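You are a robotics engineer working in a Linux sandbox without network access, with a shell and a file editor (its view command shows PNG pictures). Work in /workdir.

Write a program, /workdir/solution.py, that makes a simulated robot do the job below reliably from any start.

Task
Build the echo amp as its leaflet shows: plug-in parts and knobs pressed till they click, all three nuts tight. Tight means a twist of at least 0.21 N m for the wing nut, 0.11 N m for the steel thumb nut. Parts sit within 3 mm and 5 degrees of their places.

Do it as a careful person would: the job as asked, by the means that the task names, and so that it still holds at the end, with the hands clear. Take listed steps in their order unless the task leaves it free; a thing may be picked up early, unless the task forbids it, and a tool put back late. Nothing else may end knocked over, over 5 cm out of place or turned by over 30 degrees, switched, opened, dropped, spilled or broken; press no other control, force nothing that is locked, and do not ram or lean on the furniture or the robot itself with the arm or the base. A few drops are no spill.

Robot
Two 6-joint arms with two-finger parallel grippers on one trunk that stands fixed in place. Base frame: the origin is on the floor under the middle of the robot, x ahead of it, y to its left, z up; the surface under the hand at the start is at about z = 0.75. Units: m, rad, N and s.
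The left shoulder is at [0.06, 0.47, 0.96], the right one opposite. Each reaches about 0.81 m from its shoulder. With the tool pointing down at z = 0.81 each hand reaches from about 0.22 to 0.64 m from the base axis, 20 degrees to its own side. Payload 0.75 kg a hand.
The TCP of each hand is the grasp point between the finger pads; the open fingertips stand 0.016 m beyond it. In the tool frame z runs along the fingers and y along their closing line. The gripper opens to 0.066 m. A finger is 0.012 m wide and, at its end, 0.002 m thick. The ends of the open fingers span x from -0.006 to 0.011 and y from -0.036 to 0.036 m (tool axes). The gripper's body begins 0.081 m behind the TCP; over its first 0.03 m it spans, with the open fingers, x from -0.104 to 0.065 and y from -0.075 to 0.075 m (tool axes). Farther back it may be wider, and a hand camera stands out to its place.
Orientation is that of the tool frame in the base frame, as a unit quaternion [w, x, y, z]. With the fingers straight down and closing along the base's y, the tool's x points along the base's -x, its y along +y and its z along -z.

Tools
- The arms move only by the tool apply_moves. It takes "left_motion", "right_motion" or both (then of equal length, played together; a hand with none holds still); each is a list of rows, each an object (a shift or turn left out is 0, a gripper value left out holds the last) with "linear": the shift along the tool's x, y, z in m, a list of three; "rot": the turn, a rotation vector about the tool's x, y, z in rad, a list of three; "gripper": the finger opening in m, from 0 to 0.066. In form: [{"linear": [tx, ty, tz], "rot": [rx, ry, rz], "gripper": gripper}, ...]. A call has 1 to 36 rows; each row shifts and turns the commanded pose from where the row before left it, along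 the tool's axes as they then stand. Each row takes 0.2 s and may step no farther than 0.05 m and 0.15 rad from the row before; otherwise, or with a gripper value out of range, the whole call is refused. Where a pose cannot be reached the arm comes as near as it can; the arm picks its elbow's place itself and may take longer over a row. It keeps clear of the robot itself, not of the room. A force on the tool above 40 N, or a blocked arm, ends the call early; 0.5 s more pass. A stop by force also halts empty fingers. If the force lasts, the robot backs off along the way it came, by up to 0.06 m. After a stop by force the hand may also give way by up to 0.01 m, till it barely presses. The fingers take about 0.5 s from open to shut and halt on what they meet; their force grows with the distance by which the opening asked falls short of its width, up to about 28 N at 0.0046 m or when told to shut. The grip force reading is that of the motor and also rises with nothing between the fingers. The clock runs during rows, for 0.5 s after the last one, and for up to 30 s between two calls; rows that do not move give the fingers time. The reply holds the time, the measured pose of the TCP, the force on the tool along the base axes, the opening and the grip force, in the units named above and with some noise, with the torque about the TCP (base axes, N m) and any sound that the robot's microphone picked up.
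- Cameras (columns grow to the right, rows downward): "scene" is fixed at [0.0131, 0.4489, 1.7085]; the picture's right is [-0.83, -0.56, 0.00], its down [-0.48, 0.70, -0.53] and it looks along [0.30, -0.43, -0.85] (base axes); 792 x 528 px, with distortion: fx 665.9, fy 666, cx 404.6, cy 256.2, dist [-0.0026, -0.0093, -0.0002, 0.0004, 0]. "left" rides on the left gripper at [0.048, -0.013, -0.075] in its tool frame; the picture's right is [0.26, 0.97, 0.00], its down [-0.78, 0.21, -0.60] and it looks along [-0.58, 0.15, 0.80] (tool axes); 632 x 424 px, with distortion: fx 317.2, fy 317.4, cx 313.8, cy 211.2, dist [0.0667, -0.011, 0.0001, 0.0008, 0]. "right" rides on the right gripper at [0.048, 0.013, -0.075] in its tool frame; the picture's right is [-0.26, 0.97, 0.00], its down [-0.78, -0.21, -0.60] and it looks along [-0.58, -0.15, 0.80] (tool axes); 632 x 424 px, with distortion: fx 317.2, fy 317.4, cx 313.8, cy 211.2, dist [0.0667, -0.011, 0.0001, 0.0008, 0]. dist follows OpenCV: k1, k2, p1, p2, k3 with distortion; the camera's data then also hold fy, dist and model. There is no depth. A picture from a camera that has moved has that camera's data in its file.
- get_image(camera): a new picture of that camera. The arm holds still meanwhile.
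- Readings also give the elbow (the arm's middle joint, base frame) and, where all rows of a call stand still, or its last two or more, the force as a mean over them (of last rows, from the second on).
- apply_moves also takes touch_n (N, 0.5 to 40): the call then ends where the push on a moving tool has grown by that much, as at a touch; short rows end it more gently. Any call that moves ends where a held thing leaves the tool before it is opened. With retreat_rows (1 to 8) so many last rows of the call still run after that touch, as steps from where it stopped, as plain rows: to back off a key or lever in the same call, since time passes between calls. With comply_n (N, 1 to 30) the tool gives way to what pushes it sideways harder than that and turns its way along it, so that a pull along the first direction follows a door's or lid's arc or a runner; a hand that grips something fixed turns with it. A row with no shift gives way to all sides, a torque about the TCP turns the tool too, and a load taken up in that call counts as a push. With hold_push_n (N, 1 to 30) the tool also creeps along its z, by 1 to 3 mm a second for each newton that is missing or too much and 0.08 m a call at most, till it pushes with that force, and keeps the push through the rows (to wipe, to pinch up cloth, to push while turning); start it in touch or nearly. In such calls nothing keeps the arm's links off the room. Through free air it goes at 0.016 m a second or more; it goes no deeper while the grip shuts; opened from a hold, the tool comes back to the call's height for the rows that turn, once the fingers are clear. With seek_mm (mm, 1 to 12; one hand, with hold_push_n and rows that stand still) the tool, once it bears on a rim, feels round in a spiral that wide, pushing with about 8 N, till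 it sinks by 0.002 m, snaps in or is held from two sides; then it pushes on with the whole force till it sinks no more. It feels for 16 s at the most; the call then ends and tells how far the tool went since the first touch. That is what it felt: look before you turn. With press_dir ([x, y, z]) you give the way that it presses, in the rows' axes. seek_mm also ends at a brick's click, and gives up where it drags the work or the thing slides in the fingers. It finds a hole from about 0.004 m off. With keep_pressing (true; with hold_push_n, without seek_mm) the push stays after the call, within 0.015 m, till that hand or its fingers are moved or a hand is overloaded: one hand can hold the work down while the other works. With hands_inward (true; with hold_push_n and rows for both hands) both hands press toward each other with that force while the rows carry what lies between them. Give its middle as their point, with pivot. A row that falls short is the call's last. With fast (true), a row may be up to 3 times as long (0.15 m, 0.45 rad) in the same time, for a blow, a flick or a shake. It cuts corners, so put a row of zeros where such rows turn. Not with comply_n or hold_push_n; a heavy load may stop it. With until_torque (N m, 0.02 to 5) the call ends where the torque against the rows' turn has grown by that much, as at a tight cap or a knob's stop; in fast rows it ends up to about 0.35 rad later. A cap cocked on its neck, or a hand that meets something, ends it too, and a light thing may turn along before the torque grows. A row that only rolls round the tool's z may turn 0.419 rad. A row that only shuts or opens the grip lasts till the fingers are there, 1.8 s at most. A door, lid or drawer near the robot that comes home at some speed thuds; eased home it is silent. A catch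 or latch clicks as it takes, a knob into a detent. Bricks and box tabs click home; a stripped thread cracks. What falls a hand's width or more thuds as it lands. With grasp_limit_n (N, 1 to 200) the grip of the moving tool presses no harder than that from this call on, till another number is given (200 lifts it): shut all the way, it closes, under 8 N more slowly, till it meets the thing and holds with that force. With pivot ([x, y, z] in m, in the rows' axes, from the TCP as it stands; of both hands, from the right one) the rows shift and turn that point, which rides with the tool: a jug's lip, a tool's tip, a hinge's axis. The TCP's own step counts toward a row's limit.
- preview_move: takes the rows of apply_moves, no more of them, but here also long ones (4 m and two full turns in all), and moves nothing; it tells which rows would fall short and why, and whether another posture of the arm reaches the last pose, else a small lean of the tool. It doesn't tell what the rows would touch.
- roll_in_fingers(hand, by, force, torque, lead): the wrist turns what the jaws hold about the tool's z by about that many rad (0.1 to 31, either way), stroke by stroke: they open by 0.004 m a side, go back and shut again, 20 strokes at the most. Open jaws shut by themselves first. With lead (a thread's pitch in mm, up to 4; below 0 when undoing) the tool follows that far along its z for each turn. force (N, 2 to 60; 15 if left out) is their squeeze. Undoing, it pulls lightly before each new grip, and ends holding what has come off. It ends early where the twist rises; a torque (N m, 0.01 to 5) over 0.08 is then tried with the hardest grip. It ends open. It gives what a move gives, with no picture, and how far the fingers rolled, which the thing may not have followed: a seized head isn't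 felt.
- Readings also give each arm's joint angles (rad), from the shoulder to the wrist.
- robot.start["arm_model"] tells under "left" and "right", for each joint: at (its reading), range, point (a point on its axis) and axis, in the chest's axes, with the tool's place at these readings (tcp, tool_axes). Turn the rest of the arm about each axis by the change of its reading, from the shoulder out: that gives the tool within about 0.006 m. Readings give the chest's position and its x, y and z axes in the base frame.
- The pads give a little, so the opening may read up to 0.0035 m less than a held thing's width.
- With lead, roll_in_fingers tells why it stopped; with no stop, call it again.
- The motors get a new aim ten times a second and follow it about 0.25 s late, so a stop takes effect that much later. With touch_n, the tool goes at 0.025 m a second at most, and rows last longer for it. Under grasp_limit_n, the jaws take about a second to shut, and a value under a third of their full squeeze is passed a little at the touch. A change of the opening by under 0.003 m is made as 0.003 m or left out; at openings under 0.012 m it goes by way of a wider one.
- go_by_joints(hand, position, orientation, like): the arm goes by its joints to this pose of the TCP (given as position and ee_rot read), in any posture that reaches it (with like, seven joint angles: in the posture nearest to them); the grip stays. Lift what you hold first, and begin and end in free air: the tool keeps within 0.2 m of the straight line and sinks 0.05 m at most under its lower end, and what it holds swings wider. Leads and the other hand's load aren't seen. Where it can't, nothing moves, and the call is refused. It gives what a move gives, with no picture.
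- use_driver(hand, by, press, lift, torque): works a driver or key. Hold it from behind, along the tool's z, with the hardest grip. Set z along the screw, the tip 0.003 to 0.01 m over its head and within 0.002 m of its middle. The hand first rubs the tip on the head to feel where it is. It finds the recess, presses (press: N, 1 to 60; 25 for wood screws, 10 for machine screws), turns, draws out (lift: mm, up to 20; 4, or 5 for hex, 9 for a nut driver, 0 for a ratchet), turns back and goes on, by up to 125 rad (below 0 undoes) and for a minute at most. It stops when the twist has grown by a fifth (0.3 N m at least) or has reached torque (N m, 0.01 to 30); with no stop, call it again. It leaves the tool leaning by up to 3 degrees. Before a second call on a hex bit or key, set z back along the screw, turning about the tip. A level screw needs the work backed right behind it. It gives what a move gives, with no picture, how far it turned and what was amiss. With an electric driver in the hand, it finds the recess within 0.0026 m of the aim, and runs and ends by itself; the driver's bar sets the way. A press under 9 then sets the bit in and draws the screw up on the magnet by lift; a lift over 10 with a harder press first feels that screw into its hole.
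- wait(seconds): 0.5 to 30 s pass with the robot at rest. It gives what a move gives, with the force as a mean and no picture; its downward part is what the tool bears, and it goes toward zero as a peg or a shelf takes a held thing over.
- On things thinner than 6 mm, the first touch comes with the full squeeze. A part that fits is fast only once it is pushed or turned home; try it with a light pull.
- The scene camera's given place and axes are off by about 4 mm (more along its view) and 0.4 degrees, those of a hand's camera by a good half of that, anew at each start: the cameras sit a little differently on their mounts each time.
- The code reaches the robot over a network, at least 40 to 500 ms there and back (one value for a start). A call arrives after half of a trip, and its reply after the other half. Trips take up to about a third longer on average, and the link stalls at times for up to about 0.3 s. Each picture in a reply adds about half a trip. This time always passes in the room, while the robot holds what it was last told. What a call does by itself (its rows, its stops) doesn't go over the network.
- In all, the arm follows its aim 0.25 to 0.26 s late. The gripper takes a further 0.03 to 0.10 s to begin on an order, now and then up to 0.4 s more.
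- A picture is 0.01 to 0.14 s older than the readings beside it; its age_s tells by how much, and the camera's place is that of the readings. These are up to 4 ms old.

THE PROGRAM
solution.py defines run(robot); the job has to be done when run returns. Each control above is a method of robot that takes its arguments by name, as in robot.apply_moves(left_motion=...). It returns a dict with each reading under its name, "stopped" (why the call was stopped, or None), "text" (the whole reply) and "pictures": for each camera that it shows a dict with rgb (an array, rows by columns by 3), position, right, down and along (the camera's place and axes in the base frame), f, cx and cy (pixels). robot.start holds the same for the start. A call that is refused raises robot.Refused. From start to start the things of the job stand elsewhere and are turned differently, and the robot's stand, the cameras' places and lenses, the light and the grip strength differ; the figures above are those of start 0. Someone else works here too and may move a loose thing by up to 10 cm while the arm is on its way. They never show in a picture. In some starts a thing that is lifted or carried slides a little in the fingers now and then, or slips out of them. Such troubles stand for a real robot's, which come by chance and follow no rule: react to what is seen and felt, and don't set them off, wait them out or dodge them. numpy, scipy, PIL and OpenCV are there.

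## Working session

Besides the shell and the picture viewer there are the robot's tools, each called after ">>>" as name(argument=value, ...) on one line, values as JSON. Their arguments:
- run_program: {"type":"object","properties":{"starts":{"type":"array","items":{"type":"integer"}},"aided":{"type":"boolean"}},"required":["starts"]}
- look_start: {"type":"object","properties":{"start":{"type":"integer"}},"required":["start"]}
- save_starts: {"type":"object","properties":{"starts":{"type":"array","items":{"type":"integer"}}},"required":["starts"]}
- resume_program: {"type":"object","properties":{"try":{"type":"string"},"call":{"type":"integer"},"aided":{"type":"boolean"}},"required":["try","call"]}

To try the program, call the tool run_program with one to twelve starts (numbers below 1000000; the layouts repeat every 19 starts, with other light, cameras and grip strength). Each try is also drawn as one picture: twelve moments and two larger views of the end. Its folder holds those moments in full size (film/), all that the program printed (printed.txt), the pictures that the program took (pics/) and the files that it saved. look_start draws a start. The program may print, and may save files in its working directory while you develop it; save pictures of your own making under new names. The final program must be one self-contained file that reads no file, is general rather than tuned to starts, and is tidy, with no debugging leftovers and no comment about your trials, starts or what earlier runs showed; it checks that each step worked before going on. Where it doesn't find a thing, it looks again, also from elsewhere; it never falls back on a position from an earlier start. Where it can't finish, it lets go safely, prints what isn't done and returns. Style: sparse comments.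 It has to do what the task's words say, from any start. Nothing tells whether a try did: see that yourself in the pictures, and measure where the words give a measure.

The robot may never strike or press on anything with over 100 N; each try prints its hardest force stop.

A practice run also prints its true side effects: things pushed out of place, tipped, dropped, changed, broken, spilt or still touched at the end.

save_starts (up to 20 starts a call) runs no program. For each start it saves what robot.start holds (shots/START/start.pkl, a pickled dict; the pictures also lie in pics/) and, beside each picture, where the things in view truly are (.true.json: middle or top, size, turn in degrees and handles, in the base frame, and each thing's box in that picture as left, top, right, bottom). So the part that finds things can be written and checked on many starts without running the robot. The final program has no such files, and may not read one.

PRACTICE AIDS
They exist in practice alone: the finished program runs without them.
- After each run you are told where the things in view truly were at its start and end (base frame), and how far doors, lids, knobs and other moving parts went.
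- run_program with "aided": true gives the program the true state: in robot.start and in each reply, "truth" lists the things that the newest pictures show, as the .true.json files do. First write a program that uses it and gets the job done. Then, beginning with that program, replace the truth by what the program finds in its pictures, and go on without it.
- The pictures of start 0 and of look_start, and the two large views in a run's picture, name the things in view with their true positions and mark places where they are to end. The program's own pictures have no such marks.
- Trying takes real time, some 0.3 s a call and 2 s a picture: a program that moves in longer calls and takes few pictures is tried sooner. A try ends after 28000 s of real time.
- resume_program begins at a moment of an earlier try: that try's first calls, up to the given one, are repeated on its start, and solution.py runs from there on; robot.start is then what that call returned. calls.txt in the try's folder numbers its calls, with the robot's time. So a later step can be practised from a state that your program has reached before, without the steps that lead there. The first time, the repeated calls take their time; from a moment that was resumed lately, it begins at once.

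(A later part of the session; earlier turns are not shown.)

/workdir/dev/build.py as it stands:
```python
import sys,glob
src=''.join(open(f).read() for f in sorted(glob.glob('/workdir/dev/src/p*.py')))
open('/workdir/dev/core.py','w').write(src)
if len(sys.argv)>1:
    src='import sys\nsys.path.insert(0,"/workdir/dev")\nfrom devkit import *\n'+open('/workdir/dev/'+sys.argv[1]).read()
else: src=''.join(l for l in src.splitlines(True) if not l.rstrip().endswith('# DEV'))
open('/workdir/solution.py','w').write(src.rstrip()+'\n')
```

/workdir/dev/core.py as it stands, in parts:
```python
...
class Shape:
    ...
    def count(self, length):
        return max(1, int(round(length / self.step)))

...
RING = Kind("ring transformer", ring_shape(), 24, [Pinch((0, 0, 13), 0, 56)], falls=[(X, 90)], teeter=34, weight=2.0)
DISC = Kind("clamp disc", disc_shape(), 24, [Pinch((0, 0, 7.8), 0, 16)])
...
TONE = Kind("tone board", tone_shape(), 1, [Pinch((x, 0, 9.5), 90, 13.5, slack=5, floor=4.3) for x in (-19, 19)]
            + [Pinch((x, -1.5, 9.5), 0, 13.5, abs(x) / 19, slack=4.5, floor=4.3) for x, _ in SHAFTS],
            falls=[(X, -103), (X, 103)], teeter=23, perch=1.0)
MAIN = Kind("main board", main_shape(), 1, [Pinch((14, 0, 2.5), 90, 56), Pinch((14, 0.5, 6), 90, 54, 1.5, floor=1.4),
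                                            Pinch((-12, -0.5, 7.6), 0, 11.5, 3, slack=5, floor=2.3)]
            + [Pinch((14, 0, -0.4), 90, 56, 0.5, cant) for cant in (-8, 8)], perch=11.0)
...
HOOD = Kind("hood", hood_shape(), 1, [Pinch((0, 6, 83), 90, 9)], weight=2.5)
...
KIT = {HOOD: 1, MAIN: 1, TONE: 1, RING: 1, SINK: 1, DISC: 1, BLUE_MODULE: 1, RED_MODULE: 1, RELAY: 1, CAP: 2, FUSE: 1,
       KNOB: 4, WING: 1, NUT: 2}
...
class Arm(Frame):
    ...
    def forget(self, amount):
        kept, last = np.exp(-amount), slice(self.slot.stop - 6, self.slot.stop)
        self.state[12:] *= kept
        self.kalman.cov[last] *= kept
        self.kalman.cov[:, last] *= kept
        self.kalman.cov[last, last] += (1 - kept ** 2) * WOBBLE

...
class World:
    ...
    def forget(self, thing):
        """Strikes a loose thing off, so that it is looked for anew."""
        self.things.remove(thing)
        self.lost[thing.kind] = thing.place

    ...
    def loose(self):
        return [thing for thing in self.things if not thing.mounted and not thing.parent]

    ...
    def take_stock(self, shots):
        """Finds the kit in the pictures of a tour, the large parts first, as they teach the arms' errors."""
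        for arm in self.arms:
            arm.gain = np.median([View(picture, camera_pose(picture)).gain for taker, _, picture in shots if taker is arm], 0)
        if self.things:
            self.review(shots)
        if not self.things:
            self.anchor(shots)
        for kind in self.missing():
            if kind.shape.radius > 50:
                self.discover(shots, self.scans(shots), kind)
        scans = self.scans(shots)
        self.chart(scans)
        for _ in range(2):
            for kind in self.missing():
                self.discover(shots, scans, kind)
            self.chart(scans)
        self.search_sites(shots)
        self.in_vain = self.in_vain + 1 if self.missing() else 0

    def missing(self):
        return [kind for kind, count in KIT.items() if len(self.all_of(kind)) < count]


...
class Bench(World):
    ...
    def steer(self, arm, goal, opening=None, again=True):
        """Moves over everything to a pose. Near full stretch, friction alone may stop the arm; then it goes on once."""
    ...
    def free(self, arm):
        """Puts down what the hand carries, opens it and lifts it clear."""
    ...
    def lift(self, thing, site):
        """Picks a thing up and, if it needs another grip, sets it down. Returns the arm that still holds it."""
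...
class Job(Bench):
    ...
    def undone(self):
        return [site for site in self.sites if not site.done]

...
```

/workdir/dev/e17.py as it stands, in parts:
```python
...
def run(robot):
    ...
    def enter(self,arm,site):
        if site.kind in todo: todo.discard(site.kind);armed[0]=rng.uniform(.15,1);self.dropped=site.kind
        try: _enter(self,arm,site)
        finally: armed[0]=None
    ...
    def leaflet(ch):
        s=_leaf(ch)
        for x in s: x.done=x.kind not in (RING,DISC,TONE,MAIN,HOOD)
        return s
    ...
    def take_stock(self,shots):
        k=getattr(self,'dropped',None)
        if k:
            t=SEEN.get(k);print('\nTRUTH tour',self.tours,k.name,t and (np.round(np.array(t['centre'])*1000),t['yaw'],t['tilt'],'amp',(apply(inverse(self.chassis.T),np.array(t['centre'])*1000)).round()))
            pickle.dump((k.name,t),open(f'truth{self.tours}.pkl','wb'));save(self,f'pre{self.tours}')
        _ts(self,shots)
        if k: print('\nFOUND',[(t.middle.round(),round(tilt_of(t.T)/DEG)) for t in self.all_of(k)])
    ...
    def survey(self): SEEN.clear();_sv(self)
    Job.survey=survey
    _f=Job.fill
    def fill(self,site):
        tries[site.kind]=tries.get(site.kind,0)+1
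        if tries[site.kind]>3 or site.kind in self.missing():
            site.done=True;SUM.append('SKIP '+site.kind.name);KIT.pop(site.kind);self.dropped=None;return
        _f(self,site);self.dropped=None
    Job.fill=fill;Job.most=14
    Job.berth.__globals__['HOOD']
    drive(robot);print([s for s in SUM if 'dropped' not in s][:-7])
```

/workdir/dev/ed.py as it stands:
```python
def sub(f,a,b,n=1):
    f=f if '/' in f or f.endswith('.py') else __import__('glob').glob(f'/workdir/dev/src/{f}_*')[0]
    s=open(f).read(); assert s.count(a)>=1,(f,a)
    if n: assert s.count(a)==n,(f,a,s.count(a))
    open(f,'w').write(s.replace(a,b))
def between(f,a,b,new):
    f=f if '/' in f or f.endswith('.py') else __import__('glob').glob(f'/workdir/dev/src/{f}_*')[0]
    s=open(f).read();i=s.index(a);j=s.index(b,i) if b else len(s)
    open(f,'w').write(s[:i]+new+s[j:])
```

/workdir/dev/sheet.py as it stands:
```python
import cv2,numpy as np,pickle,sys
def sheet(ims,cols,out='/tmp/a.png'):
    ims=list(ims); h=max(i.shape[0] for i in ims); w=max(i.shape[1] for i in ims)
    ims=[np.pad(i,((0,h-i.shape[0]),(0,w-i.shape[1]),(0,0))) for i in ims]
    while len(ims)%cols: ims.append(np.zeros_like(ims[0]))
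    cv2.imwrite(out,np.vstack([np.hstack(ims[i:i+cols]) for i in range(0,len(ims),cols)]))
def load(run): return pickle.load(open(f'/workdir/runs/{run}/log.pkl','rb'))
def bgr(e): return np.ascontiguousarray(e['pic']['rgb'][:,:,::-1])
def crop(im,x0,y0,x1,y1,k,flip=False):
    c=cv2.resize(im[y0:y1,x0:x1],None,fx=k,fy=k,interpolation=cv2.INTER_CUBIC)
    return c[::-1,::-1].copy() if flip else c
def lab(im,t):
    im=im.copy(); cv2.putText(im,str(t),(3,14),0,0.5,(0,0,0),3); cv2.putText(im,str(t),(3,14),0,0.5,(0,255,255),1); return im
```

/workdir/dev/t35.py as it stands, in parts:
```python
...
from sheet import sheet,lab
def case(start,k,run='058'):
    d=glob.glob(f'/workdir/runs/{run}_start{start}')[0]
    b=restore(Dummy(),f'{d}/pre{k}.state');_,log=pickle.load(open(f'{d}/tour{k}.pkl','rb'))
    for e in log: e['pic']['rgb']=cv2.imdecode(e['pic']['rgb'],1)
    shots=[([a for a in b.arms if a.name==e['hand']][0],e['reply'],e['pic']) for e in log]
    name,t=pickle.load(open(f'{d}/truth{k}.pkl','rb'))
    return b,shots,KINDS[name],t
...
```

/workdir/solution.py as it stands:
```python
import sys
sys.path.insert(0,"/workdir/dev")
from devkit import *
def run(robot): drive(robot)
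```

```bash
cd /workdir/dev; cat > _p.py <<'E'
from ed import *
sub('pA','''                for arm in self.arms:
                    if not arm.parked:
                        self.free(arm)
''','''                for arm in self.arms:
                    if not arm.parked:
                        self.free(arm)
                for thing in self.loose() if self.sites and setbacks.count(setbacks[-1]) > 1 else ():
                    if thing.kind is self.undone()[0].kind:
                        self.forget(thing)
''')
sub('e17.py','rng.uniform(.15,1)','rng.uniform(.55,1.05)')
sub('e17.py','''        for x in s: x.done=x.kind not in (RING,DISC,TONE,MAIN,HOOD)''','''        for x in s: x.done=x.kind not in (RING,DISC,TONE,MAIN,HOOD) or x.kind not in KIT''')
sub('e17.py','''tries[site.kind]>3 or site.kind in self.missing():''','''tries[site.kind]>4 or site.kind in self.missing() and self.in_vain>1:''')
sub('e17.py','KIT.pop(site.kind)','KIT.pop(site.kind,0)')
sub('e17.py','Job.most=14','Job.most=18')
E
python3 _p.py; python3 build.py e17.py
df -h /workdir | tail -1; du -sh ../runs
```

```text
/dev/vda        252G   26G   56G  32% /
24G	../runs
```

>>> run_program(starts=[118,122,124,126,128,129,131,133,135], aided=true)

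```text
start 118: the program ran to its end; ended at 1210 s after 798 calls; force stops 0; side effects: none; picture: runs/059_start118/film.png
truly, at the start (base frame, m): amplifier chassis middle [0.442, -0.03, 0.786], turned -88.0 degrees; ring transformer middle [0.339, 0.162, 0.763], turned -15.0 degrees; clamp disc middle [0.31, 0.283, 0.754], turned 98.0 degrees; main board middle [0.524, -0.254, 0.764], turned -86.0 degrees; tone board middle [0.591, -0.453, 0.772], turned 98.0 degrees; amplifier hood middle [0.459, 0.225, 0.795], turned -91.0 degrees; wing nut middle [0.584, 0.219, 0.757], turned 106.0 degrees; capacitor middle [0.323, -0.131, 0.758], turned 48.0 degrees; capacitor middle [0.598, -0.287, 0.758], turned 45.0 degrees; heat sink middle [0.437, -0.39, 0.757], turned -167.0 degrees; relay middle [0.329, -0.223, 0.758], turned 87.0 degrees; blue player module middle [0.388, -0.224, 0.769], turned -92.0 degrees; red radio module middle [0.386, -0.269, 0.769], turned -92.0 degrees; flat fuse middle [0.319, -0.36, 0.753], turned -77.0 degrees; steel thumb nut middle [0.54, -0.111, 0.755], turned -130.0 degrees; steel thumb nut middle [0.549, -0.488, 0.755], turned 160.0 degrees
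truly, at the end (base frame, m): amplifier chassis middle [0.337, -0.012, 0.786], turned -89.0 degrees; tone board middle [0.291, -0.013, 0.802], turned -89.0 degrees; amplifier hood middle [0.337, -0.013, 0.802], turned -89.0 degrees; wing nut middle [0.584, 0.219, 0.757], turned 106.0 degrees; capacitor middle [0.304, -0.285, 0.758], turned -105.0 degrees; capacitor middle [0.598, -0.287, 0.758], turned 45.0 degrees; heat sink middle [0.437, -0.39, 0.757], turned -167.0 degrees; relay middle [0.329, -0.223, 0.758], turned 87.0 degrees; blue player module middle [0.388, -0.224, 0.769], turned -92.0 degrees; red radio module middle [0.386, -0.269, 0.769], turned -92.0 degrees; flat fuse middle [0.319, -0.36, 0.753], turned -77.0 degrees; steel thumb nut middle [0.54, -0.111, 0.755], turned -130.0 degrees; steel thumb nut middle [0.549, -0.488, 0.755], turned 160.0 degrees; amplifier knob middle [0.397, 0.389, 0.758], turned -52.0 degrees; amplifier knob middle [0.272, 0.226, 0.758], turned -87.0 degrees; amplifier knob middle [0.632, 0.236, 0.758], turned 118.0 degrees
#185 v14 s2 dropped [follow:1044 < steer:1873 < travel:1859 <]
#340 v25 s3 dropped [follow:1044 < steer:1873 < travel:1859 <]
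#451 v31 s5 dropped [follow:1044 < steer:1873 < travel:1859 <]
#565 v38 s6 dropped [follow:1044 < steer:1873 < travel:1859 <]
#674 v45 s14 dropped [follow:1044 < steer:1873 < travel:1859 <]
undone 0 wall 18 cpu 216
[]

start 122: the program ran to its end; ended at 1109 s after 712 calls; force stops 0; side effects: none; picture: runs/059_start122/film.png
truly, at the start (base frame, m): amplifier chassis middle [0.463, 0.06, 0.786], turned -88.0 degrees; ring transformer middle [0.308, 0.195, 0.763], turned -32.0 degrees; clamp disc middle [0.302, 0.328, 0.754], turned -61.0 degrees; main board middle [0.489, -0.137, 0.764], turned -89.0 degrees; tone board middle [0.61, -0.268, 0.772], turned 113.0 degrees; amplifier hood middle [0.483, 0.332, 0.795], turned -90.0 degrees; wing nut middle [0.376, 0.361, 0.757], turned 13.0 degrees; capacitor middle [0.325, -0.363, 0.758], turned 49.0 degrees; capacitor middle [0.378, -0.299, 0.758], turned -107.0 degrees; heat sink middle [0.395, -0.38, 0.757], turned 96.0 degrees; relay middle [0.485, -0.244, 0.758], turned -154.0 degrees; blue player module middle [0.342, -0.133, 0.769], turned -101.0 degrees; red radio module middle [0.333, -0.177, 0.769], turned -101.0 degrees; flat fuse middle [0.529, -0.257, 0.753], turned -120.0 degrees; steel thumb nut middle [0.407, -0.076, 0.755], turned 117.0 degrees; steel thumb nut middle [0.526, -0.326, 0.755], turned 55.0 degrees
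truly, at the end (base frame, m): amplifier chassis middle [0.324, 0.013, 0.786], turned -88.0 degrees; tone board middle [0.278, 0.01, 0.802], turned -87.0 degrees; amplifier hood middle [0.323, 0.013, 0.802], turned -87.0 degrees; wing nut middle [0.376, 0.361, 0.757], turned 13.0 degrees; capacitor middle [0.325, -0.363, 0.758], turned 49.0 degrees; capacitor middle [0.378, -0.299, 0.758], turned -107.0 degrees; heat sink middle [0.395, -0.38, 0.757], turned 96.0 degrees; relay middle [0.485, -0.244, 0.758], turned -154.0 degrees; blue player module middle [0.342, -0.133, 0.769], turned -101.0 degrees; red radio module middle [0.333, -0.177, 0.769], turned -101.0 degrees; flat fuse middle [0.529, -0.257, 0.753], turned -120.0 degrees; steel thumb nut middle [0.404, -0.241, 0.755], turned 101.0 degrees; steel thumb nut middle [0.526, -0.326, 0.755], turned 55.0 degrees; amplifier knob middle [0.431, 0.202, 0.758], turned -64.0 degrees; amplifier knob middle [0.403, 0.474, 0.758], turned -124.0 degrees; amplifier knob middle [0.287, 0.421, 0.758], turned -30.0 degrees
#148 v9 s2 dropped [follow:1044 < steer:1873 < travel:1859 <]
#256 v14 s3 dropped [follow:1044 < steer:1873 < travel:1859 <]
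#367 v20 s5 dropped [follow:1044 < steer:1873 < travel:1859 <]
#485 v27 s6 dropped [follow:1044 < steer:1873 < travel:1859 <]
#592 v34 s14 dropped [follow:1044 < steer:1873 < travel:1859 <]
undone 0 wall 18 cpu 214
[]

start 124: the program ran to its end; ended at 1525 s after 871 calls; force stops 0; side effects: none; picture: runs/059_start124/film.png
truly, at the start (base frame, m): amplifier chassis middle [0.447, 0.032, 0.786], turned -80.0 degrees; ring transformer middle [0.311, 0.087, 0.763], turned 99.0 degrees; clamp disc middle [0.59, 0.309, 0.754], turned 168.0 degrees; main board middle [0.501, -0.203, 0.764], turned -92.0 degrees; tone board middle [0.58, -0.314, 0.772], turned -7.0 degrees; amplifier hood middle [0.44, 0.267, 0.795], turned -87.0 degrees; wing nut middle [0.303, 0.178, 0.757], turned -149.0 degrees; capacitor middle [0.543, -0.363, 0.758], turned -84.0 degrees; capacitor middle [0.628, -0.433, 0.758], turned 117.0 degrees; heat sink middle [0.462, -0.331, 0.757], turned 156.0 degrees; relay middle [0.325, -0.398, 0.758], turned 126.0 degrees; blue player module middle [0.357, -0.15, 0.769], turned -76.0 degrees; red radio module middle [0.368, -0.193, 0.769], turned -76.0 degrees; flat fuse middle [0.285, -0.066, 0.753], turned -26.0 degrees; steel thumb nut middle [0.404, -0.341, 0.755], turned 81.0 degrees; steel thumb nut middle [0.273, -0.243, 0.755], turned -88.0 degrees
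truly, at the end (base frame, m): amplifier chassis middle [0.348, 0.003, 0.786], turned -80.0 degrees; tone board middle [0.303, -0.005, 0.802], turned -80.0 degrees; amplifier hood middle [0.348, 0.003, 0.802], turned -79.0 degrees; wing nut middle [0.303, 0.179, 0.757], turned -147.0 degrees; capacitor middle [0.543, -0.363, 0.758], turned -84.0 degrees; capacitor middle [0.628, -0.433, 0.758], turned 117.0 degrees; heat sink middle [0.462, -0.331, 0.757], turned 156.0 degrees; relay middle [0.325, -0.398, 0.758], turned 126.0 degrees; blue player module middle [0.357, -0.15, 0.769], turned -76.0 degrees; red radio module middle [0.368, -0.193, 0.769], turned -76.0 degrees; flat fuse middle [0.293, -0.178, 0.753], turned 15.0 degrees; steel thumb nut middle [0.404, -0.341, 0.755], turned 81.0 degrees; steel thumb nut middle [0.273, -0.243, 0.755], turned -88.0 degrees; amplifier knob middle [0.56, 0.441, 0.758], turned -54.0 degrees; amplifier knob middle [0.407, 0.463, 0.758], turned 158.0 degrees; amplifier knob middle [0.576, 0.378, 0.758], turned 89.0 degrees
#225 v13 s2 dropped [follow:1044 < steer:1873 < travel:1859 <]
#367 v21 s3 dropped [follow:1044 < steer:1873 < travel:1859 <]
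#477 v27 s5 dropped [follow:1044 < steer:1873 < travel:1859 <]
#580 v32 s5 the tone board is not seated [fill:2406 < work:2426]
#689 v39 s6 dropped [follow:1044 < steer:1873 < travel:1859 <]
#802 v46 s14 dropped [follow:1044 < steer:1873 < travel:1859 <]
undone 0 wall 20 cpu 238
[]

start 126: the program ran to its end; ended at 1774 s after 1015 calls; force stops 0; side effects: none; picture: runs/059_start126/film.png
truly, at the start (base frame, m): amplifier chassis middle [0.516, 0.053, 0.786], turned -91.0 degrees; ring transformer middle [0.356, 0.069, 0.763], turned 174.0 degrees; clamp disc middle [0.376, 0.474, 0.754], turned -57.0 degrees; main board middle [0.547, -0.132, 0.764], turned -85.0 degrees; tone board middle [0.665, -0.269, 0.772], turned -2.0 degrees; amplifier hood middle [0.495, 0.331, 0.795], turned -89.0 degrees; wing nut middle [0.612, 0.434, 0.757], turned -24.0 degrees; capacitor middle [0.347, -0.143, 0.758], turned 160.0 degrees; capacitor middle [0.579, -0.32, 0.758], turned -24.0 degrees; heat sink middle [0.663, -0.36, 0.757], turned 155.0 degrees; relay middle [0.325, -0.069, 0.758], turned -118.0 degrees; blue player module middle [0.424, -0.102, 0.769], turned -92.0 degrees; red radio module middle [0.422, -0.147, 0.769], turned -92.0 degrees; flat fuse middle [0.481, -0.229, 0.753], turned 91.0 degrees; steel thumb nut middle [0.557, -0.262, 0.755], turned 127.0 degrees; steel thumb nut middle [0.482, -0.382, 0.755], turned -57.0 degrees
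truly, at the end (base frame, m): amplifier chassis middle [0.363, 0.039, 0.786], turned -93.0 degrees; ring transformer middle [0.396, 0.098, 0.77], turned -109.0 degrees; clamp disc middle [0.397, 0.098, 0.787], turned -146.0 degrees; main board middle [0.391, 0.003, 0.77], turned -93.0 degrees; tone board middle [0.317, 0.042, 0.802], turned -93.0 degrees; amplifier hood middle [0.495, 0.331, 0.795], turned -89.0 degrees; wing nut middle [0.612, 0.434, 0.757], turned -24.0 degrees; capacitor middle [0.39, -0.162, 0.758], turned 178.0 degrees; capacitor middle [0.579, -0.32, 0.758], turned -24.0 degrees; heat sink middle [0.663, -0.36, 0.757], turned 155.0 degrees; relay middle [0.396, -0.316, 0.758], turned 180.0 degrees; blue player module middle [0.423, -0.114, 0.758], turned 88.0 degrees; red radio module middle [0.422, -0.147, 0.769], turned -92.0 degrees; flat fuse middle [0.481, -0.229, 0.753], turned 91.0 degrees; steel thumb nut middle [0.557, -0.262, 0.755], turned 127.0 degrees; steel thumb nut middle [0.482, -0.382, 0.755], turned -57.0 degrees
#540 v33 s5 the tone board did not stay as it was set down [lose:1603 < set_down:1979 < lift:2136 < ]
#654 v40 s6 dropped [follow:1044 < steer:1873 < travel:1859 <]
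#752 v45 s14 no way to bring the blue module to its place [plan:2090 < lift:2125 < clear_away:2109 ]
#818 v45 s14 no way to bring the blue module to its place [plan:2090 < lift:2125 < clear_away:2109 ]
#883 v45 s14 no way to bring the blue module to its place [plan:2090 < lift:2125 < clear_away:2109 ]
#948 v45 s14 no way to bring the blue module to its place [plan:2090 < lift:2125 < clear_away:2109 ]
SKIP hood
undone 0 wall 22 cpu 275
[]

start 128: the program ran to its end; ended at 2102 s after 1148 calls; force stops 1, the hardest at 40 N; side effects: none; picture: runs/059_start128/film.png
truly, at the start (base frame, m): amplifier chassis middle [0.418, 0.112, 0.786], turned 174.0 degrees; ring transformer middle [0.398, 0.256, 0.763], turned 147.0 degrees; clamp disc middle [0.379, 0.436, 0.754], turned -127.0 degrees; main board middle [0.573, -0.077, 0.764], turned -85.0 degrees; tone board middle [0.578, -0.334, 0.772], turned 173.0 degrees; amplifier hood middle [0.53, 0.376, 0.795], turned -93.0 degrees; wing nut middle [0.327, 0.318, 0.757], turned 43.0 degrees; capacitor middle [0.495, -0.197, 0.758], turned -7.0 degrees; capacitor middle [0.334, -0.04, 0.758], turned -130.0 degrees; heat sink middle [0.583, -0.2, 0.757], turned 21.0 degrees; relay middle [0.561, 0.103, 0.758], turned -9.0 degrees; blue player module middle [0.418, -0.043, 0.769], turned -87.0 degrees; red radio module middle [0.42, -0.088, 0.769], turned -87.0 degrees; flat fuse middle [0.455, -0.276, 0.753], turned 99.0 degrees; steel thumb nut middle [0.557, 0.05, 0.755], turned 179.0 degrees; steel thumb nut middle [0.443, -0.338, 0.755], turned 119.0 degrees
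truly, at the end (base frame, m): amplifier chassis middle [0.407, 0.13, 0.786], turned 175.0 degrees; main board middle [0.37, 0.103, 0.77], turned 175.0 degrees; tone board middle [0.363, -0.06, 0.758], turned -95.0 degrees; amplifier hood middle [0.407, 0.129, 0.802], turned 175.0 degrees; wing nut middle [0.327, 0.318, 0.757], turned 43.0 degrees; capacitor middle [0.495, -0.197, 0.758], turned -7.0 degrees; capacitor middle [0.321, -0.043, 0.758], turned -107.0 degrees; heat sink middle [0.583, -0.2, 0.757], turned 21.0 degrees; relay middle [0.394, 0.299, 0.758], turned -105.0 degrees; blue player module middle [0.418, -0.043, 0.769], turned -87.0 degrees; red radio module middle [0.42, -0.088, 0.769], turned -87.0 degrees; flat fuse middle [0.455, -0.276, 0.753], turned 99.0 degrees; steel thumb nut middle [0.471, -0.013, 0.755], turned 178.0 degrees; steel thumb nut middle [0.443, -0.338, 0.755], turned 119.0 degrees; amplifier knob middle [0.398, 0.541, 0.758], turned 1.0 degrees; amplifier knob middle [0.358, 0.577, 0.758], turned 162.0 degrees
#486 v20 s5 dropped [follow:1044 < steer:1873 < travel:1859 <]
#573 v20 s5 the grip missed the tone board [take:1944 < lift:2131 < fetch:2144 < ins]
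#657 v20 s5 the grip missed the tone board [take:1944 < lift:2131 < fetch:2144 < ins]
#740 v20 s5 stopped (left hand): the force on the tool passed its l [call:1026 < go:1067 < sink:1092 < take:1]
SKIP tone board
#854 v25 s6 dropped [follow:1044 < steer:1873 < travel:1859 <]
#1030 v38 s14 dropped [follow:1044 < steer:1873 < travel:1859 <]
undone 0 wall 26 cpu 356
[]

start 129: the program ran to its end; ended at 1449 s after 981 calls; force stops 0; side effects: none; picture: runs/059_start129/film.png
truly, at the start (base frame, m): amplifier chassis middle [0.424, -0.052, 0.786], turned 87.0 degrees; ring transformer middle [0.334, 0.144, 0.763], turned 13.0 degrees; clamp disc middle [0.297, -0.076, 0.754], turned -146.0 degrees; main board middle [0.504, -0.266, 0.764], turned -92.0 degrees; tone board middle [0.366, -0.479, 0.772], turned 90.0 degrees; amplifier hood middle [0.46, 0.178, 0.795], turned -86.0 degrees; wing nut middle [0.432, 0.346, 0.757], turned 133.0 degrees; capacitor middle [0.518, -0.44, 0.758], turned -159.0 degrees; capacitor middle [0.391, -0.204, 0.758], turned -141.0 degrees; heat sink middle [0.314, -0.54, 0.757], turned 81.0 degrees; relay middle [0.593, -0.434, 0.758], turned 101.0 degrees; blue player module middle [0.362, -0.264, 0.769], turned -103.0 degrees; red radio module middle [0.352, -0.308, 0.769], turned -103.0 degrees; flat fuse middle [0.474, -0.403, 0.753], turned -59.0 degrees; steel thumb nut middle [0.442, -0.455, 0.755], turned -155.0 degrees; steel thumb nut middle [0.278, -0.387, 0.755], turned 114.0 degrees
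truly, at the end (base frame, m): amplifier chassis middle [0.315, -0.038, 0.786], turned 88.0 degrees; tone board middle [0.361, -0.04, 0.802], turned 88.0 degrees; amplifier hood middle [0.315, -0.038, 0.802], turned 88.0 degrees; wing nut middle [0.432, 0.346, 0.757], turned 133.0 degrees; capacitor middle [0.518, -0.44, 0.758], turned -159.0 degrees; capacitor middle [0.391, -0.204, 0.758], turned -141.0 degrees; heat sink middle [0.314, -0.54, 0.757], turned 81.0 degrees; relay middle [0.593, -0.434, 0.758], turned 101.0 degrees; blue player module middle [0.362, -0.264, 0.769], turned -103.0 degrees; red radio module middle [0.352, -0.308, 0.769], turned -103.0 degrees; flat fuse middle [0.474, -0.403, 0.753], turned -59.0 degrees; steel thumb nut middle [0.442, -0.455, 0.755], turned -155.0 degrees; steel thumb nut middle [0.278, -0.387, 0.755], turned 114.0 degrees; amplifier knob middle [0.517, 0.328, 0.758], turned 178.0 degrees; amplifier knob middle [0.275, 0.331, 0.758], turned 0.0 degrees; amplifier knob middle [0.35, 0.214, 0.758], turned 90.0 degrees
#249 v13 s2 dropped [follow:1044 < steer:1873 < travel:1859 <]
#384 v21 s3 dropped [follow:1044 < steer:1873 < travel:1859 <]
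#502 v27 s5 dropped [follow:1044 < steer:1873 < travel:1859 <]
#571 v27 s5 the tone board is not where it was [lose:1603 < check:1929 < take:1932 < lif]
#653 v27 s5 the grip missed the tone board [take:1944 < lift:2131 < fetch:2144 < ins]
#765 v34 s6 dropped [follow:1044 < steer:1873 < travel:1859 <]
#880 v41 s14 dropped [follow:1044 < steer:1873 < travel:1859 <]
undone 0 wall 21 cpu 274
[]

start 131: the program ran to its end; ended at 1726 s after 1227 calls; force stops 2, the hardest at 50 N; side effects: none; picture: runs/059_start131/film.png
truly, at the start (base frame, m): amplifier chassis middle [0.454, -0.015, 0.786], turned -101.0 degrees; ring transformer middle [0.31, 0.021, 0.763], turned 6.0 degrees; clamp disc middle [0.469, 0.393, 0.754], turned 159.0 degrees; main board middle [0.497, -0.22, 0.764], turned -103.0 degrees; tone board middle [0.363, -0.296, 0.772], turned 171.0 degrees; amplifier hood middle [0.461, 0.237, 0.795], turned -86.0 degrees; wing nut middle [0.632, 0.268, 0.757], turned 142.0 degrees; capacitor middle [0.425, -0.478, 0.758], turned -10.0 degrees; capacitor middle [0.616, -0.304, 0.758], turned -45.0 degrees; heat sink middle [0.348, -0.4, 0.757], turned 133.0 degrees; relay middle [0.569, -0.284, 0.758], turned 109.0 degrees; blue player module middle [0.312, -0.104, 0.769], turned -108.0 degrees; red radio module middle [0.299, -0.146, 0.769], turned -108.0 degrees; flat fuse middle [0.342, -0.516, 0.753], turned 71.0 degrees; steel thumb nut middle [0.596, -0.357, 0.755], turned -53.0 degrees; steel thumb nut middle [0.533, -0.363, 0.755], turned -48.0 degrees
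truly, at the end (base frame, m): amplifier chassis middle [0.344, 0.031, 0.786], turned -99.0 degrees; clamp disc middle [0.553, 0.273, 0.754], turned -52.0 degrees; tone board middle [0.298, 0.039, 0.802], turned -99.0 degrees; amplifier hood middle [0.344, 0.03, 0.802], turned -99.0 degrees; wing nut middle [0.632, 0.268, 0.757], turned 142.0 degrees; capacitor middle [0.425, -0.478, 0.758], turned -10.0 degrees; capacitor middle [0.616, -0.304, 0.758], turned -45.0 degrees; heat sink middle [0.349, -0.4, 0.757], turned 134.0 degrees; relay middle [0.569, -0.284, 0.758], turned 109.0 degrees; blue player module middle [0.312, -0.104, 0.769], turned -108.0 degrees; red radio module middle [0.299, -0.146, 0.769], turned -108.0 degrees; flat fuse middle [0.342, -0.516, 0.753], turned 71.0 degrees; steel thumb nut middle [0.596, -0.357, 0.755], turned -53.0 degrees; steel thumb nut middle [0.533, -0.363, 0.755], turned -48.0 degrees; amplifier knob middle [0.592, 0.327, 0.758], turned 162.0 degrees; amplifier knob middle [0.346, 0.38, 0.758], turned -149.0 degrees
#629 v30 s3 the grip missed the clamp disc [take:1944 < lift:2131 < fetch:2144 < ins]
#711 v30 s3 the grip missed the clamp disc [take:1944 < lift:2131 < fetch:2144 < ins]
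SKIP clamp disc
#794 v32 s5 dropped [follow:1044 < steer:1873 < travel:1859 <]
#881 v33 s5 the tone board is not in the fingers as it was [check_grip:1957 < lift:2133 < fetch:2144]
#998 v40 s6 dropped [follow:1044 < steer:1873 < travel:1859 <]
#1109 v47 s14 dropped [follow:1044 < steer:1873 < travel:1859 <]
undone 0 wall 22 cpu 277
[]

start 133: the program ran to its end; ended at 1258 s after 842 calls; force stops 0; side effects: none; picture: runs/059_start133/film.png
truly, at the start (base frame, m): amplifier chassis middle [0.466, -0.03, 0.786], turned -88.0 degrees; ring transformer middle [0.346, 0.15, 0.763], turned -51.0 degrees; clamp disc middle [0.307, -0.032, 0.754], turned -39.0 degrees; main board middle [0.513, -0.228, 0.764], turned -90.0 degrees; tone board middle [0.512, -0.314, 0.772], turned 0.0 degrees; amplifier hood middle [0.488, 0.214, 0.795], turned 89.0 degrees; wing nut middle [0.394, 0.392, 0.757], turned -120.0 degrees; capacitor middle [0.454, -0.504, 0.758], turned 93.0 degrees; capacitor middle [0.373, -0.202, 0.758], turned 28.0 degrees; heat sink middle [0.578, -0.266, 0.757], turned -21.0 degrees; relay middle [0.313, -0.348, 0.758], turned 6.0 degrees; blue player module middle [0.311, -0.207, 0.769], turned -108.0 degrees; red radio module middle [0.297, -0.25, 0.769], turned -108.0 degrees; flat fuse middle [0.597, -0.384, 0.753], turned 28.0 degrees; steel thumb nut middle [0.325, -0.513, 0.755], turned -107.0 degrees; steel thumb nut middle [0.387, -0.346, 0.755], turned -18.0 degrees
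truly, at the end (base frame, m): amplifier chassis middle [0.327, -0.006, 0.786], turned -89.0 degrees; tone board middle [0.281, -0.006, 0.802], turned -89.0 degrees; amplifier hood middle [0.326, -0.007, 0.802], turned -89.0 degrees; wing nut middle [0.394, 0.392, 0.757], turned -120.0 degrees; capacitor middle [0.454, -0.504, 0.758], turned 93.0 degrees; capacitor middle [0.373, -0.202, 0.758], turned 28.0 degrees; heat sink middle [0.578, -0.266, 0.757], turned -21.0 degrees; relay middle [0.313, -0.348, 0.758], turned 6.0 degrees; blue player module middle [0.311, -0.207, 0.769], turned -108.0 degrees; red radio module middle [0.297, -0.25, 0.769], turned -108.0 degrees; flat fuse middle [0.597, -0.384, 0.753], turned 28.0 degrees; steel thumb nut middle [0.325, -0.513, 0.755], turned -107.0 degrees; steel thumb nut middle [0.387, -0.346, 0.755], turned -18.0 degrees; amplifier knob middle [0.514, 0.354, 0.758], turned -56.0 degrees; amplifier knob middle [0.6, 0.216, 0.758], turned -84.0 degrees; amplifier knob middle [0.511, 0.402, 0.758], turned -126.0 degrees
#65 v0 s0 the clamp disc is not where it was [lose:1603 < check:1929 < take:1932 < lif]
#209 v9 s2 dropped [follow:1044 < steer:1873 < travel:1859 <]
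#340 v17 s3 dropped [follow:1044 < steer:1873 < travel:1859 <]
#409 v17 s3 the clamp disc is not where it was [lose:1603 < check:1929 < take:1932 < lif]
#520 v23 s5 dropped [follow:1044 < steer:1873 < travel:1859 <]
#634 v30 s6 dropped [follow:1044 < steer:1873 < travel:1859 <]
#743 v37 s14 dropped [follow:1044 < steer:1873 < travel:1859 <]
undone 0 wall 18 cpu 201
[]

start 135: the program ran to its end; ended at 1275 s after 776 calls; force stops 0; side effects: none; picture: runs/059_start135/film.png
truly, at the start (base frame, m): amplifier chassis middle [0.477, 0.076, 0.786], turned -91.0 degrees; ring transformer middle [0.308, 0.159, 0.763], turned 76.0 degrees; clamp disc middle [0.375, 0.258, 0.754], turned -113.0 degrees; main board middle [0.491, -0.127, 0.764], turned -86.0 degrees; tone board middle [0.326, -0.288, 0.772], turned 88.0 degrees; amplifier hood middle [0.446, 0.42, 0.795], turned 94.0 degrees; wing nut middle [0.465, 0.25, 0.757], turned 121.0 degrees; capacitor middle [0.558, -0.266, 0.758], turned -174.0 degrees; capacitor middle [0.285, -0.352, 0.758], turned 50.0 degrees; heat sink middle [0.432, -0.284, 0.757], turned -163.0 degrees; relay middle [0.544, -0.333, 0.758], turned 80.0 degrees; blue player module middle [0.295, -0.086, 0.769], turned -86.0 degrees; red radio module middle [0.299, -0.131, 0.769], turned -86.0 degrees; flat fuse middle [0.311, 0.031, 0.753], turned -166.0 degrees; steel thumb nut middle [0.35, -0.403, 0.755], turned -132.0 degrees; steel thumb nut middle [0.662, -0.366, 0.755], turned 173.0 degrees
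truly, at the end (base frame, m): amplifier chassis middle [0.321, 0.053, 0.786], turned -91.0 degrees; tone board middle [0.275, 0.054, 0.802], turned -91.0 degrees; amplifier hood middle [0.322, 0.053, 0.805], turned -91.0 degrees; wing nut middle [0.456, 0.228, 0.756], turned -51.0 degrees; capacitor middle [0.558, -0.266, 0.758], turned -174.0 degrees; capacitor middle [0.285, -0.352, 0.758], turned 50.0 degrees; heat sink middle [0.432, -0.284, 0.757], turned -163.0 degrees; relay middle [0.544, -0.333, 0.758], turned 80.0 degrees; blue player module middle [0.295, -0.086, 0.769], turned -86.0 degrees; red radio module middle [0.299, -0.131, 0.769], turned -86.0 degrees; flat fuse middle [0.367, -0.127, 0.753], turned 0.0 degrees; steel thumb nut middle [0.35, -0.403, 0.755], turned -132.0 degrees; steel thumb nut middle [0.662, -0.366, 0.755], turned 173.0 degrees; amplifier knob middle [0.645, 0.483, 0.758], turned 153.0 degrees; amplifier knob middle [0.645, 0.399, 0.758], turned 179.0 degrees; short white lead middle [0.313, -0.485, 0.752]
#163 v13 s2 dropped [follow:1044 < steer:1873 < travel:1859 <]
#296 v21 s3 dropped [follow:1044 < steer:1873 < travel:1859 <]
#361 v21 s3 no clamp disc is in sight [pick:2381 < fill:2389 < work:2426]
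SKIP clamp disc
#446 v23 s5 dropped [follow:1044 < steer:1873 < travel:1859 <]
#566 v30 s6 dropped [follow:1044 < steer:1873 < travel:1859 <]
#680 v37 s14 dropped [follow:1044 < steer:1873 < travel:1859 <]
undone 0 wall 19 cpu 231
[]
```

```bash
cd /workdir/runs; cat > ../dev/dl.sh <<'E'
# dl.sh RUN pattern-start pattern-end
grep -v "^    #\|^SAVED\|^$\|^Setback\|haul\|berth" /workdir/runs/$1/log.txt | sed -n "/$2/,/$3/p" | sed "s/array//g; s/  */ /g; s/ < lift.*//; s/ < steer.*//" | cut -c1-${W:-130}
E
for d in 059*; do grep -A6 "^TRUTH" $d/log.txt | grep "^TRUTH\|^FOUND" | tr '\n' ' ' | sed "s/TRUTH tour/\n/g; s/array//g; s/  */ /g" | awk -v d=${d#059_start} 'NF{print d, $0}' | cut -c1-130; done | grep -v ", 0, 'amp'.*, [0-4])\]"; bash ../dev/dl.sh 059_start128 "DROP tone" "===== 6"
```

```text
118  4 tone board (([ 495., -289., 788.]), 38.0, 12, 'amp', ([282., 155., 37.])) FOUND [(([ 491., -288., 788.]), 11)] 
118  6 hood (([390., 35., 808.]), -75.0, 9, 'amp', ([-44., 58., 57.])) FOUND [(([386., 36., 808.]), 9)] 
122  5 main board (([444., -84., 762.]), -90.0, 8, 'amp', ([104., 111., 12.])) FOUND [(([449., -81., 763.]), 7)] 
122  6 hood (([434., 120., 811.]), -87.0, 15, 'amp', ([-100., 111., 61.])) FOUND [(([437., 123., 810.]), 15)] 
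124  3 ring transformer (([347., 177., 763.]), -132.0, 180, 'amp', ([-170., 33., 13.])) FOUND [(([344., 177., 763.]), 1)] 
124  5 tone board (([351., -27., 790.]), -72.0, 8, 'amp', ([31., 0., 40.])) FOUND [(([348., -27., 790.]), 8)] 
124  6 tone board (([304., -4., 807.]), -79.0, 3, 'amp', ([ -0., -42., 57.])) FOUND [(([301., -4., 806.]), 3)] 
124  7 main board (([403., -62., 770.]), -83.0, 7, 'amp', ([74., 45., 20.])) FOUND [(([400., -61., 770.]), 7)] 
126  3 clamp disc (([420., 152., 762.]), -2.0, 19, 'amp', ([-119., 51., 12.])) FOUND [(([420., 150., 762.]), 19)] 
126  4 tone board (([ 371., -105., 764.]), 12.0, 98, 'amp', ([141., 19., 14.])) FOUND [(([ 369., -107., 763.]), 98)] 
126  6 main board (([478., -63., 760.]), -89.0, 6, 'amp', ([ 92., 123., 10.])) FOUND [(([476., -65., 761.]), 4)] 
128  2 ring transformer (([462., 121., 785.]), -178.0, 90, 'amp', ([-59., 4., 35.])) FOUND [(([460., 123., 786.]), 89)] 
128  4 clamp disc (([400., 141., 761.]), -76.0, 0, 'amp', ([ 6., -10., 11.])) FOUND [] 
128  5 clamp disc (([400., 141., 761.]), -76.0, 0, 'amp', ([ 6., -10., 11.])) FOUND [] 
128  6 tone board (([337., -46., 758.]), -93.0, 103, 'amp', ([ 51., 182., 9.])) FOUND [(([335., -45., 757.]), 104)] 
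128  7 tone board (([345., -47., 758.]), -93.0, 103, 'amp', ([ 43., 182., 8.])) FOUND [(([344., -46., 757.]), 105)] 
128  8 tone board (([356., -48., 758.]), -93.0, 103, 'amp', ([ 32., 182., 8.])) FOUND [(([355., -47., 757.]), 105)] 
128  9 tone board (([363., -60., 758.]), -95.0, 103, 'amp', ([ 24., 194., 8.])) FOUND [(([362., -59., 756.]), 105)] 
128  11 hood (([412., 155., 813.]), 178.0, 13, 'amp', ([ -4., -24., 63.])) FOUND [(([410., 156., 812.]), 13)] 
129  3 ring transformer (([357., -6., 773.]), -11.0, 7, 'amp', ([ 30., -41., 21.])) FOUND [(([357., -5., 774.]), 5)] 
129  4 clamp disc (([ 297., -162., 758.]), 90.0, 9, 'amp', ([-126., 13., 8.])) FOUND [(([ 298., -160., 754.]), 0)] 
129  5 tone board (([ 476., -293., 770.]), 90.0, 71, 'amp', ([-251., -170., 21.])) FOUND [(([ 475., -292., 764.]), 87)] 
129  6 tone board (([ 476., -293., 770.]), 90.0, 71, 'amp', ([-251., -170., 21.])) FOUND [(([ 477., -291., 769.]), 71)] 
131  2 ring transformer (([436., 64., 788.]), -38.0, 121, 'amp', ([-61., 2., 38.])) FOUND [(([430., 62., 788.]), 60)] 
131  3 ring transformer (([319., 266., 763.]), -164.0, 180, 'amp', ([-229., -160., 13.])) FOUND [(([314., 264., 763.]), 0)] 
131  4 clamp disc (([551., 286., 754.]), -53.0, 180, 'amp', ([-290., 167., 4.])) FOUND [(([547., 284., 754.]), 0)] 
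131  5 clamp disc (([551., 286., 754.]), -53.0, 180, 'amp', ([-289., 167., 5.])) FOUND [(([550., 280., 754.]), 0)] 
131  6 clamp disc (([549., 279., 756.]), -51.0, 165, 'amp', ([-282., 166., 7.])) FOUND [(([547., 273., 755.]), 0)] 
131  7 clamp disc (([552., 273., 755.]), -52.0, 175, 'amp', ([-277., 170., 6.])) FOUND [(([550., 274., 754.]), 0)] 
131  8 tone board (([ 363., -296., 772.]), 171.0, 0, 'amp', ([316., 79., 22.])) FOUND [(([292., 7., 769.]), 101)] 
131  11 hood (([461., 239., 795.]), -86.0, 0, 'amp', ([-228., 86., 46.])) 
133  4 clamp disc (([ 474., -290., 767.]), -87.0, 1, 'amp', ([284., 142., 17.])) FOUND [(([ 473., -297., 754.]), 0)] 
133  5 clamp disc (([ 474., -290., 767.]), -87.0, 1, 'amp', ([284., 141., 17.])) FOUND [(([ 475., -292., 766.]), 1)] 
133  7 main board (([355., -38., 775.]), -89.0, 10, 'amp', ([30., 26., 25.])) FOUND [(([356., -41., 775.]), 9)] 
135  2 ring transformer (([356., 176., 770.]), 143.0, 16, 'amp', ([-128., 25., 20.])) FOUND [(([364., 172., 770.]), 16)] 
135  3 clamp disc (([353., 121., 803.]), -45.0, 50, 'amp', ([-72., 23., 53.])) FOUND [] 
135  4 clamp disc (([353., 121., 803.]), -45.0, 50, 'amp', ([-72., 23., 53.])) FOUND [] 
135  6 main board (([394., -3., 764.]), -91.0, 22, 'amp', ([52., 67., 15.])) FOUND [(([400., -7., 763.]), 22)] 
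DROP tone board 0.82 [381. -12. 884.]
FAIL Stopped('dropped') follow:1044
TRUTH tour 6 tone board (([337., -46., 758.]), -93.0, 103, 'amp', ([ 51., 182., 9.]))
 unconfirmed capacitor [False, False, False, False]
|tone 1.23* 0.50a 0.47a 0.46a 0.46a 0.45a 0.44a 0.44a 0.44a 0.31 0.30 0.30 0.30 0.20 0.16a 0.16a 0.16a 0.14a|capa 1.41* 0.59 0.57 
FOUND [(([335., -45., 757.]), 104)]
===== 5 tone board
PLAN tone board left grip 93 13.5 tilt 33 at [357. -46. 763.] stop (([391., 330., 755.]), 23) cost 19.7 3.4s
 tight tone board [-0.7 0.9 -0.8]
FAIL Failed('the grip missed the tone board') take:1944
TRUTH tour 7 tone board (([345., -47., 758.]), -93.0, 103, 'amp', ([ 43., 182., 8.]))
 unconfirmed knob [True, False, False, False]
|tone 1.28* 0.51 0.40a 0.38a 0.35a 0.30 0.30 0.29a 0.19a 0.18a 0.16a 0.15 0.15a|knob 1.07* 0.79 0.67 0.62 0.48 0.45
FOUND [(([344., -46., 757.]), 105)]
===== 5 tone board
PLAN tone board left grip 143 13.5 tilt 34 at [366. -47. 762.] stop (([392., 328., 755.]), 23) cost 16.0 0.9s
 tight tone board [-1.4 1.7 -0.5]
FAIL Failed('the grip missed the tone board') take:1944
TRUTH tour 8 tone board (([356., -48., 758.]), -93.0, 103, 'amp', ([ 32., 182., 8.]))
|tone 1.20* 0.34 0.32a 0.32 0.32a 0.32 0.31 0.31a 0.30a 0.28a 0.27a 0.27a 0.25a 0.20a 0.17a 0.15
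FOUND [(([355., -47., 757.]), 105)]
===== 5 tone board
PLAN tone board left grip 150 13.5 tilt 42 at [377. -48. 762.] stop (([391., 330., 755.]), 23) cost 15.4 0.8s
FAIL Overloaded('stopped (left hand): the force on the tool passed its limit at 40 N (the readings are from after the stop); the c
TRUTH tour 9 tone board (([363., -60., 758.]), -95.0, 103, 'amp', ([ 24., 194., 8.]))
|tone 1.15a* 0.39a 0.39a 0.34 0.32 0.32a 0.31a 0.23a 0.22a 0.17 0.13
FOUND [(([362., -59., 756.]), 105)]
===== 6 main board
```

```bash
cd /workdir/dev; sed -i "s/def case(start,k,run='058')/def case(start,k,run='058')/" t35.py; python3 t35.py 128:4:059 135:3:059 131:4:059; bash dl.sh 059_start126 "DROP tone" "===== 6"; bash dl.sh 059_start135 "DROP hood" "XXX" | tail -12
```

```text
DROP tone board 1.0 [ 417. -123. 899.]
FAIL Stopped('dropped') follow:1044
TRUTH tour 4 tone board (([ 371., -105., 764.]), 12.0, 98, 'amp', ([141., 19., 14.]))
 unconfirmed blue module [False, False, False, False]
 unconfirmed capacitor [False, False]
|tone 1.22* 0.55a 0.54a 0.52 0.52a 0.52a 0.51a 0.49a 0.49a 0.48a 0.37 0.33a 0.28a 0.24a 0.23 0.22a 0.17|blue 0.98* 0.53 0.50 0.48 
FOUND [(([ 369., -107., 763.]), 98)]
===== 5 tone board
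PLAN tone board right grip 194 13.5 tilt 35 at [365. -85. 766.] stop (([ 339., -190., 755.]), 23) cost 12.1 0.6s
 tight tone board [-1.6 -1.3 -0.4]
 v30 r|tone 0.76/358 3.7 10.2
 v31 r|tone 0.71/344 0.2 0.2
 v32 r|tone NO 0.30/210 0.0 0.0
FAIL Failed('the tone board did not stay as it was set down') lose:1603 < set_down:1979
TRUTH tour 5 tone board (([ 339., -188., 772.]), -89.0, 0, 'amp', ([226., -8., 22.]))
|tone 1.19* 0.79a 0.78a 0.78a 0.74a 0.65 0.64 0.64 0.64 0.49a 0.49a 0.47a 0.45a 0.16
FOUND [(([ 337., -190., 773.]), 1)]
===== 5 tone board
PLAN tone board right grip 26 13.5 tilt 1 at [ 337. -190. 750.] stop None cost 0.0 0.1s
 v33 r|chass 0.93/527 0.2 0.0
 tight tone board [ 0. 0.2 -0.8]
 v34 r|tone 0.85/167 0.6 0.6
 v35 r|chass 0.99/118 0.1 0.0|tone 0.79/168 0.2 0.1
 v36 r|chass 0.97/94 0.2 0.0|tone 0.87/174 0.0 0.0
 enter 0 0 [0.43 8.27] [0.68 5.53] [0. 0. 0.] [1.7 3.1 3.5]
 press 3 [-0.4 -0.4 8.9] -0.8 
 seat [1.13 0.36]
 v37 r|chass 0.94/212 0.3 0.1|tone 0.90/299 0.5 0.5
 left True [0.46 0.06]
===== 6 main board
FOUND [(([486., 284., 794.]), 0)]
===== 14 hood
PLAN hood left grip 0 9 tilt 0 at [486. 284. 750.] stop None cost 0.0 0.0s
 v37 l|main 0.84/584 0.6 0.1|chass 0.72/213 0.2 0.0|tone 0.79/290 0.2 0.0
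 v38 l|hood 0.97/67 1.8 0.6
 v39 l|hood 0.93/63 0.2 0.1
 v40 l|hood 0.95/65 0.1 0.0
 enter 0 1 [ 0.89 19.57] [0.84 9.95] [0. 0. 0.] [-0.1 0. 1.3]
 press 3 [ 2. -3.5 9.2] -0.5 
 seat [2.34 1.4 ]
 v41 l|tone 0.82/28 0.8 0.5|hood 0.95/122 1.1 1.1
 left True [0.75 0.4 ]
```

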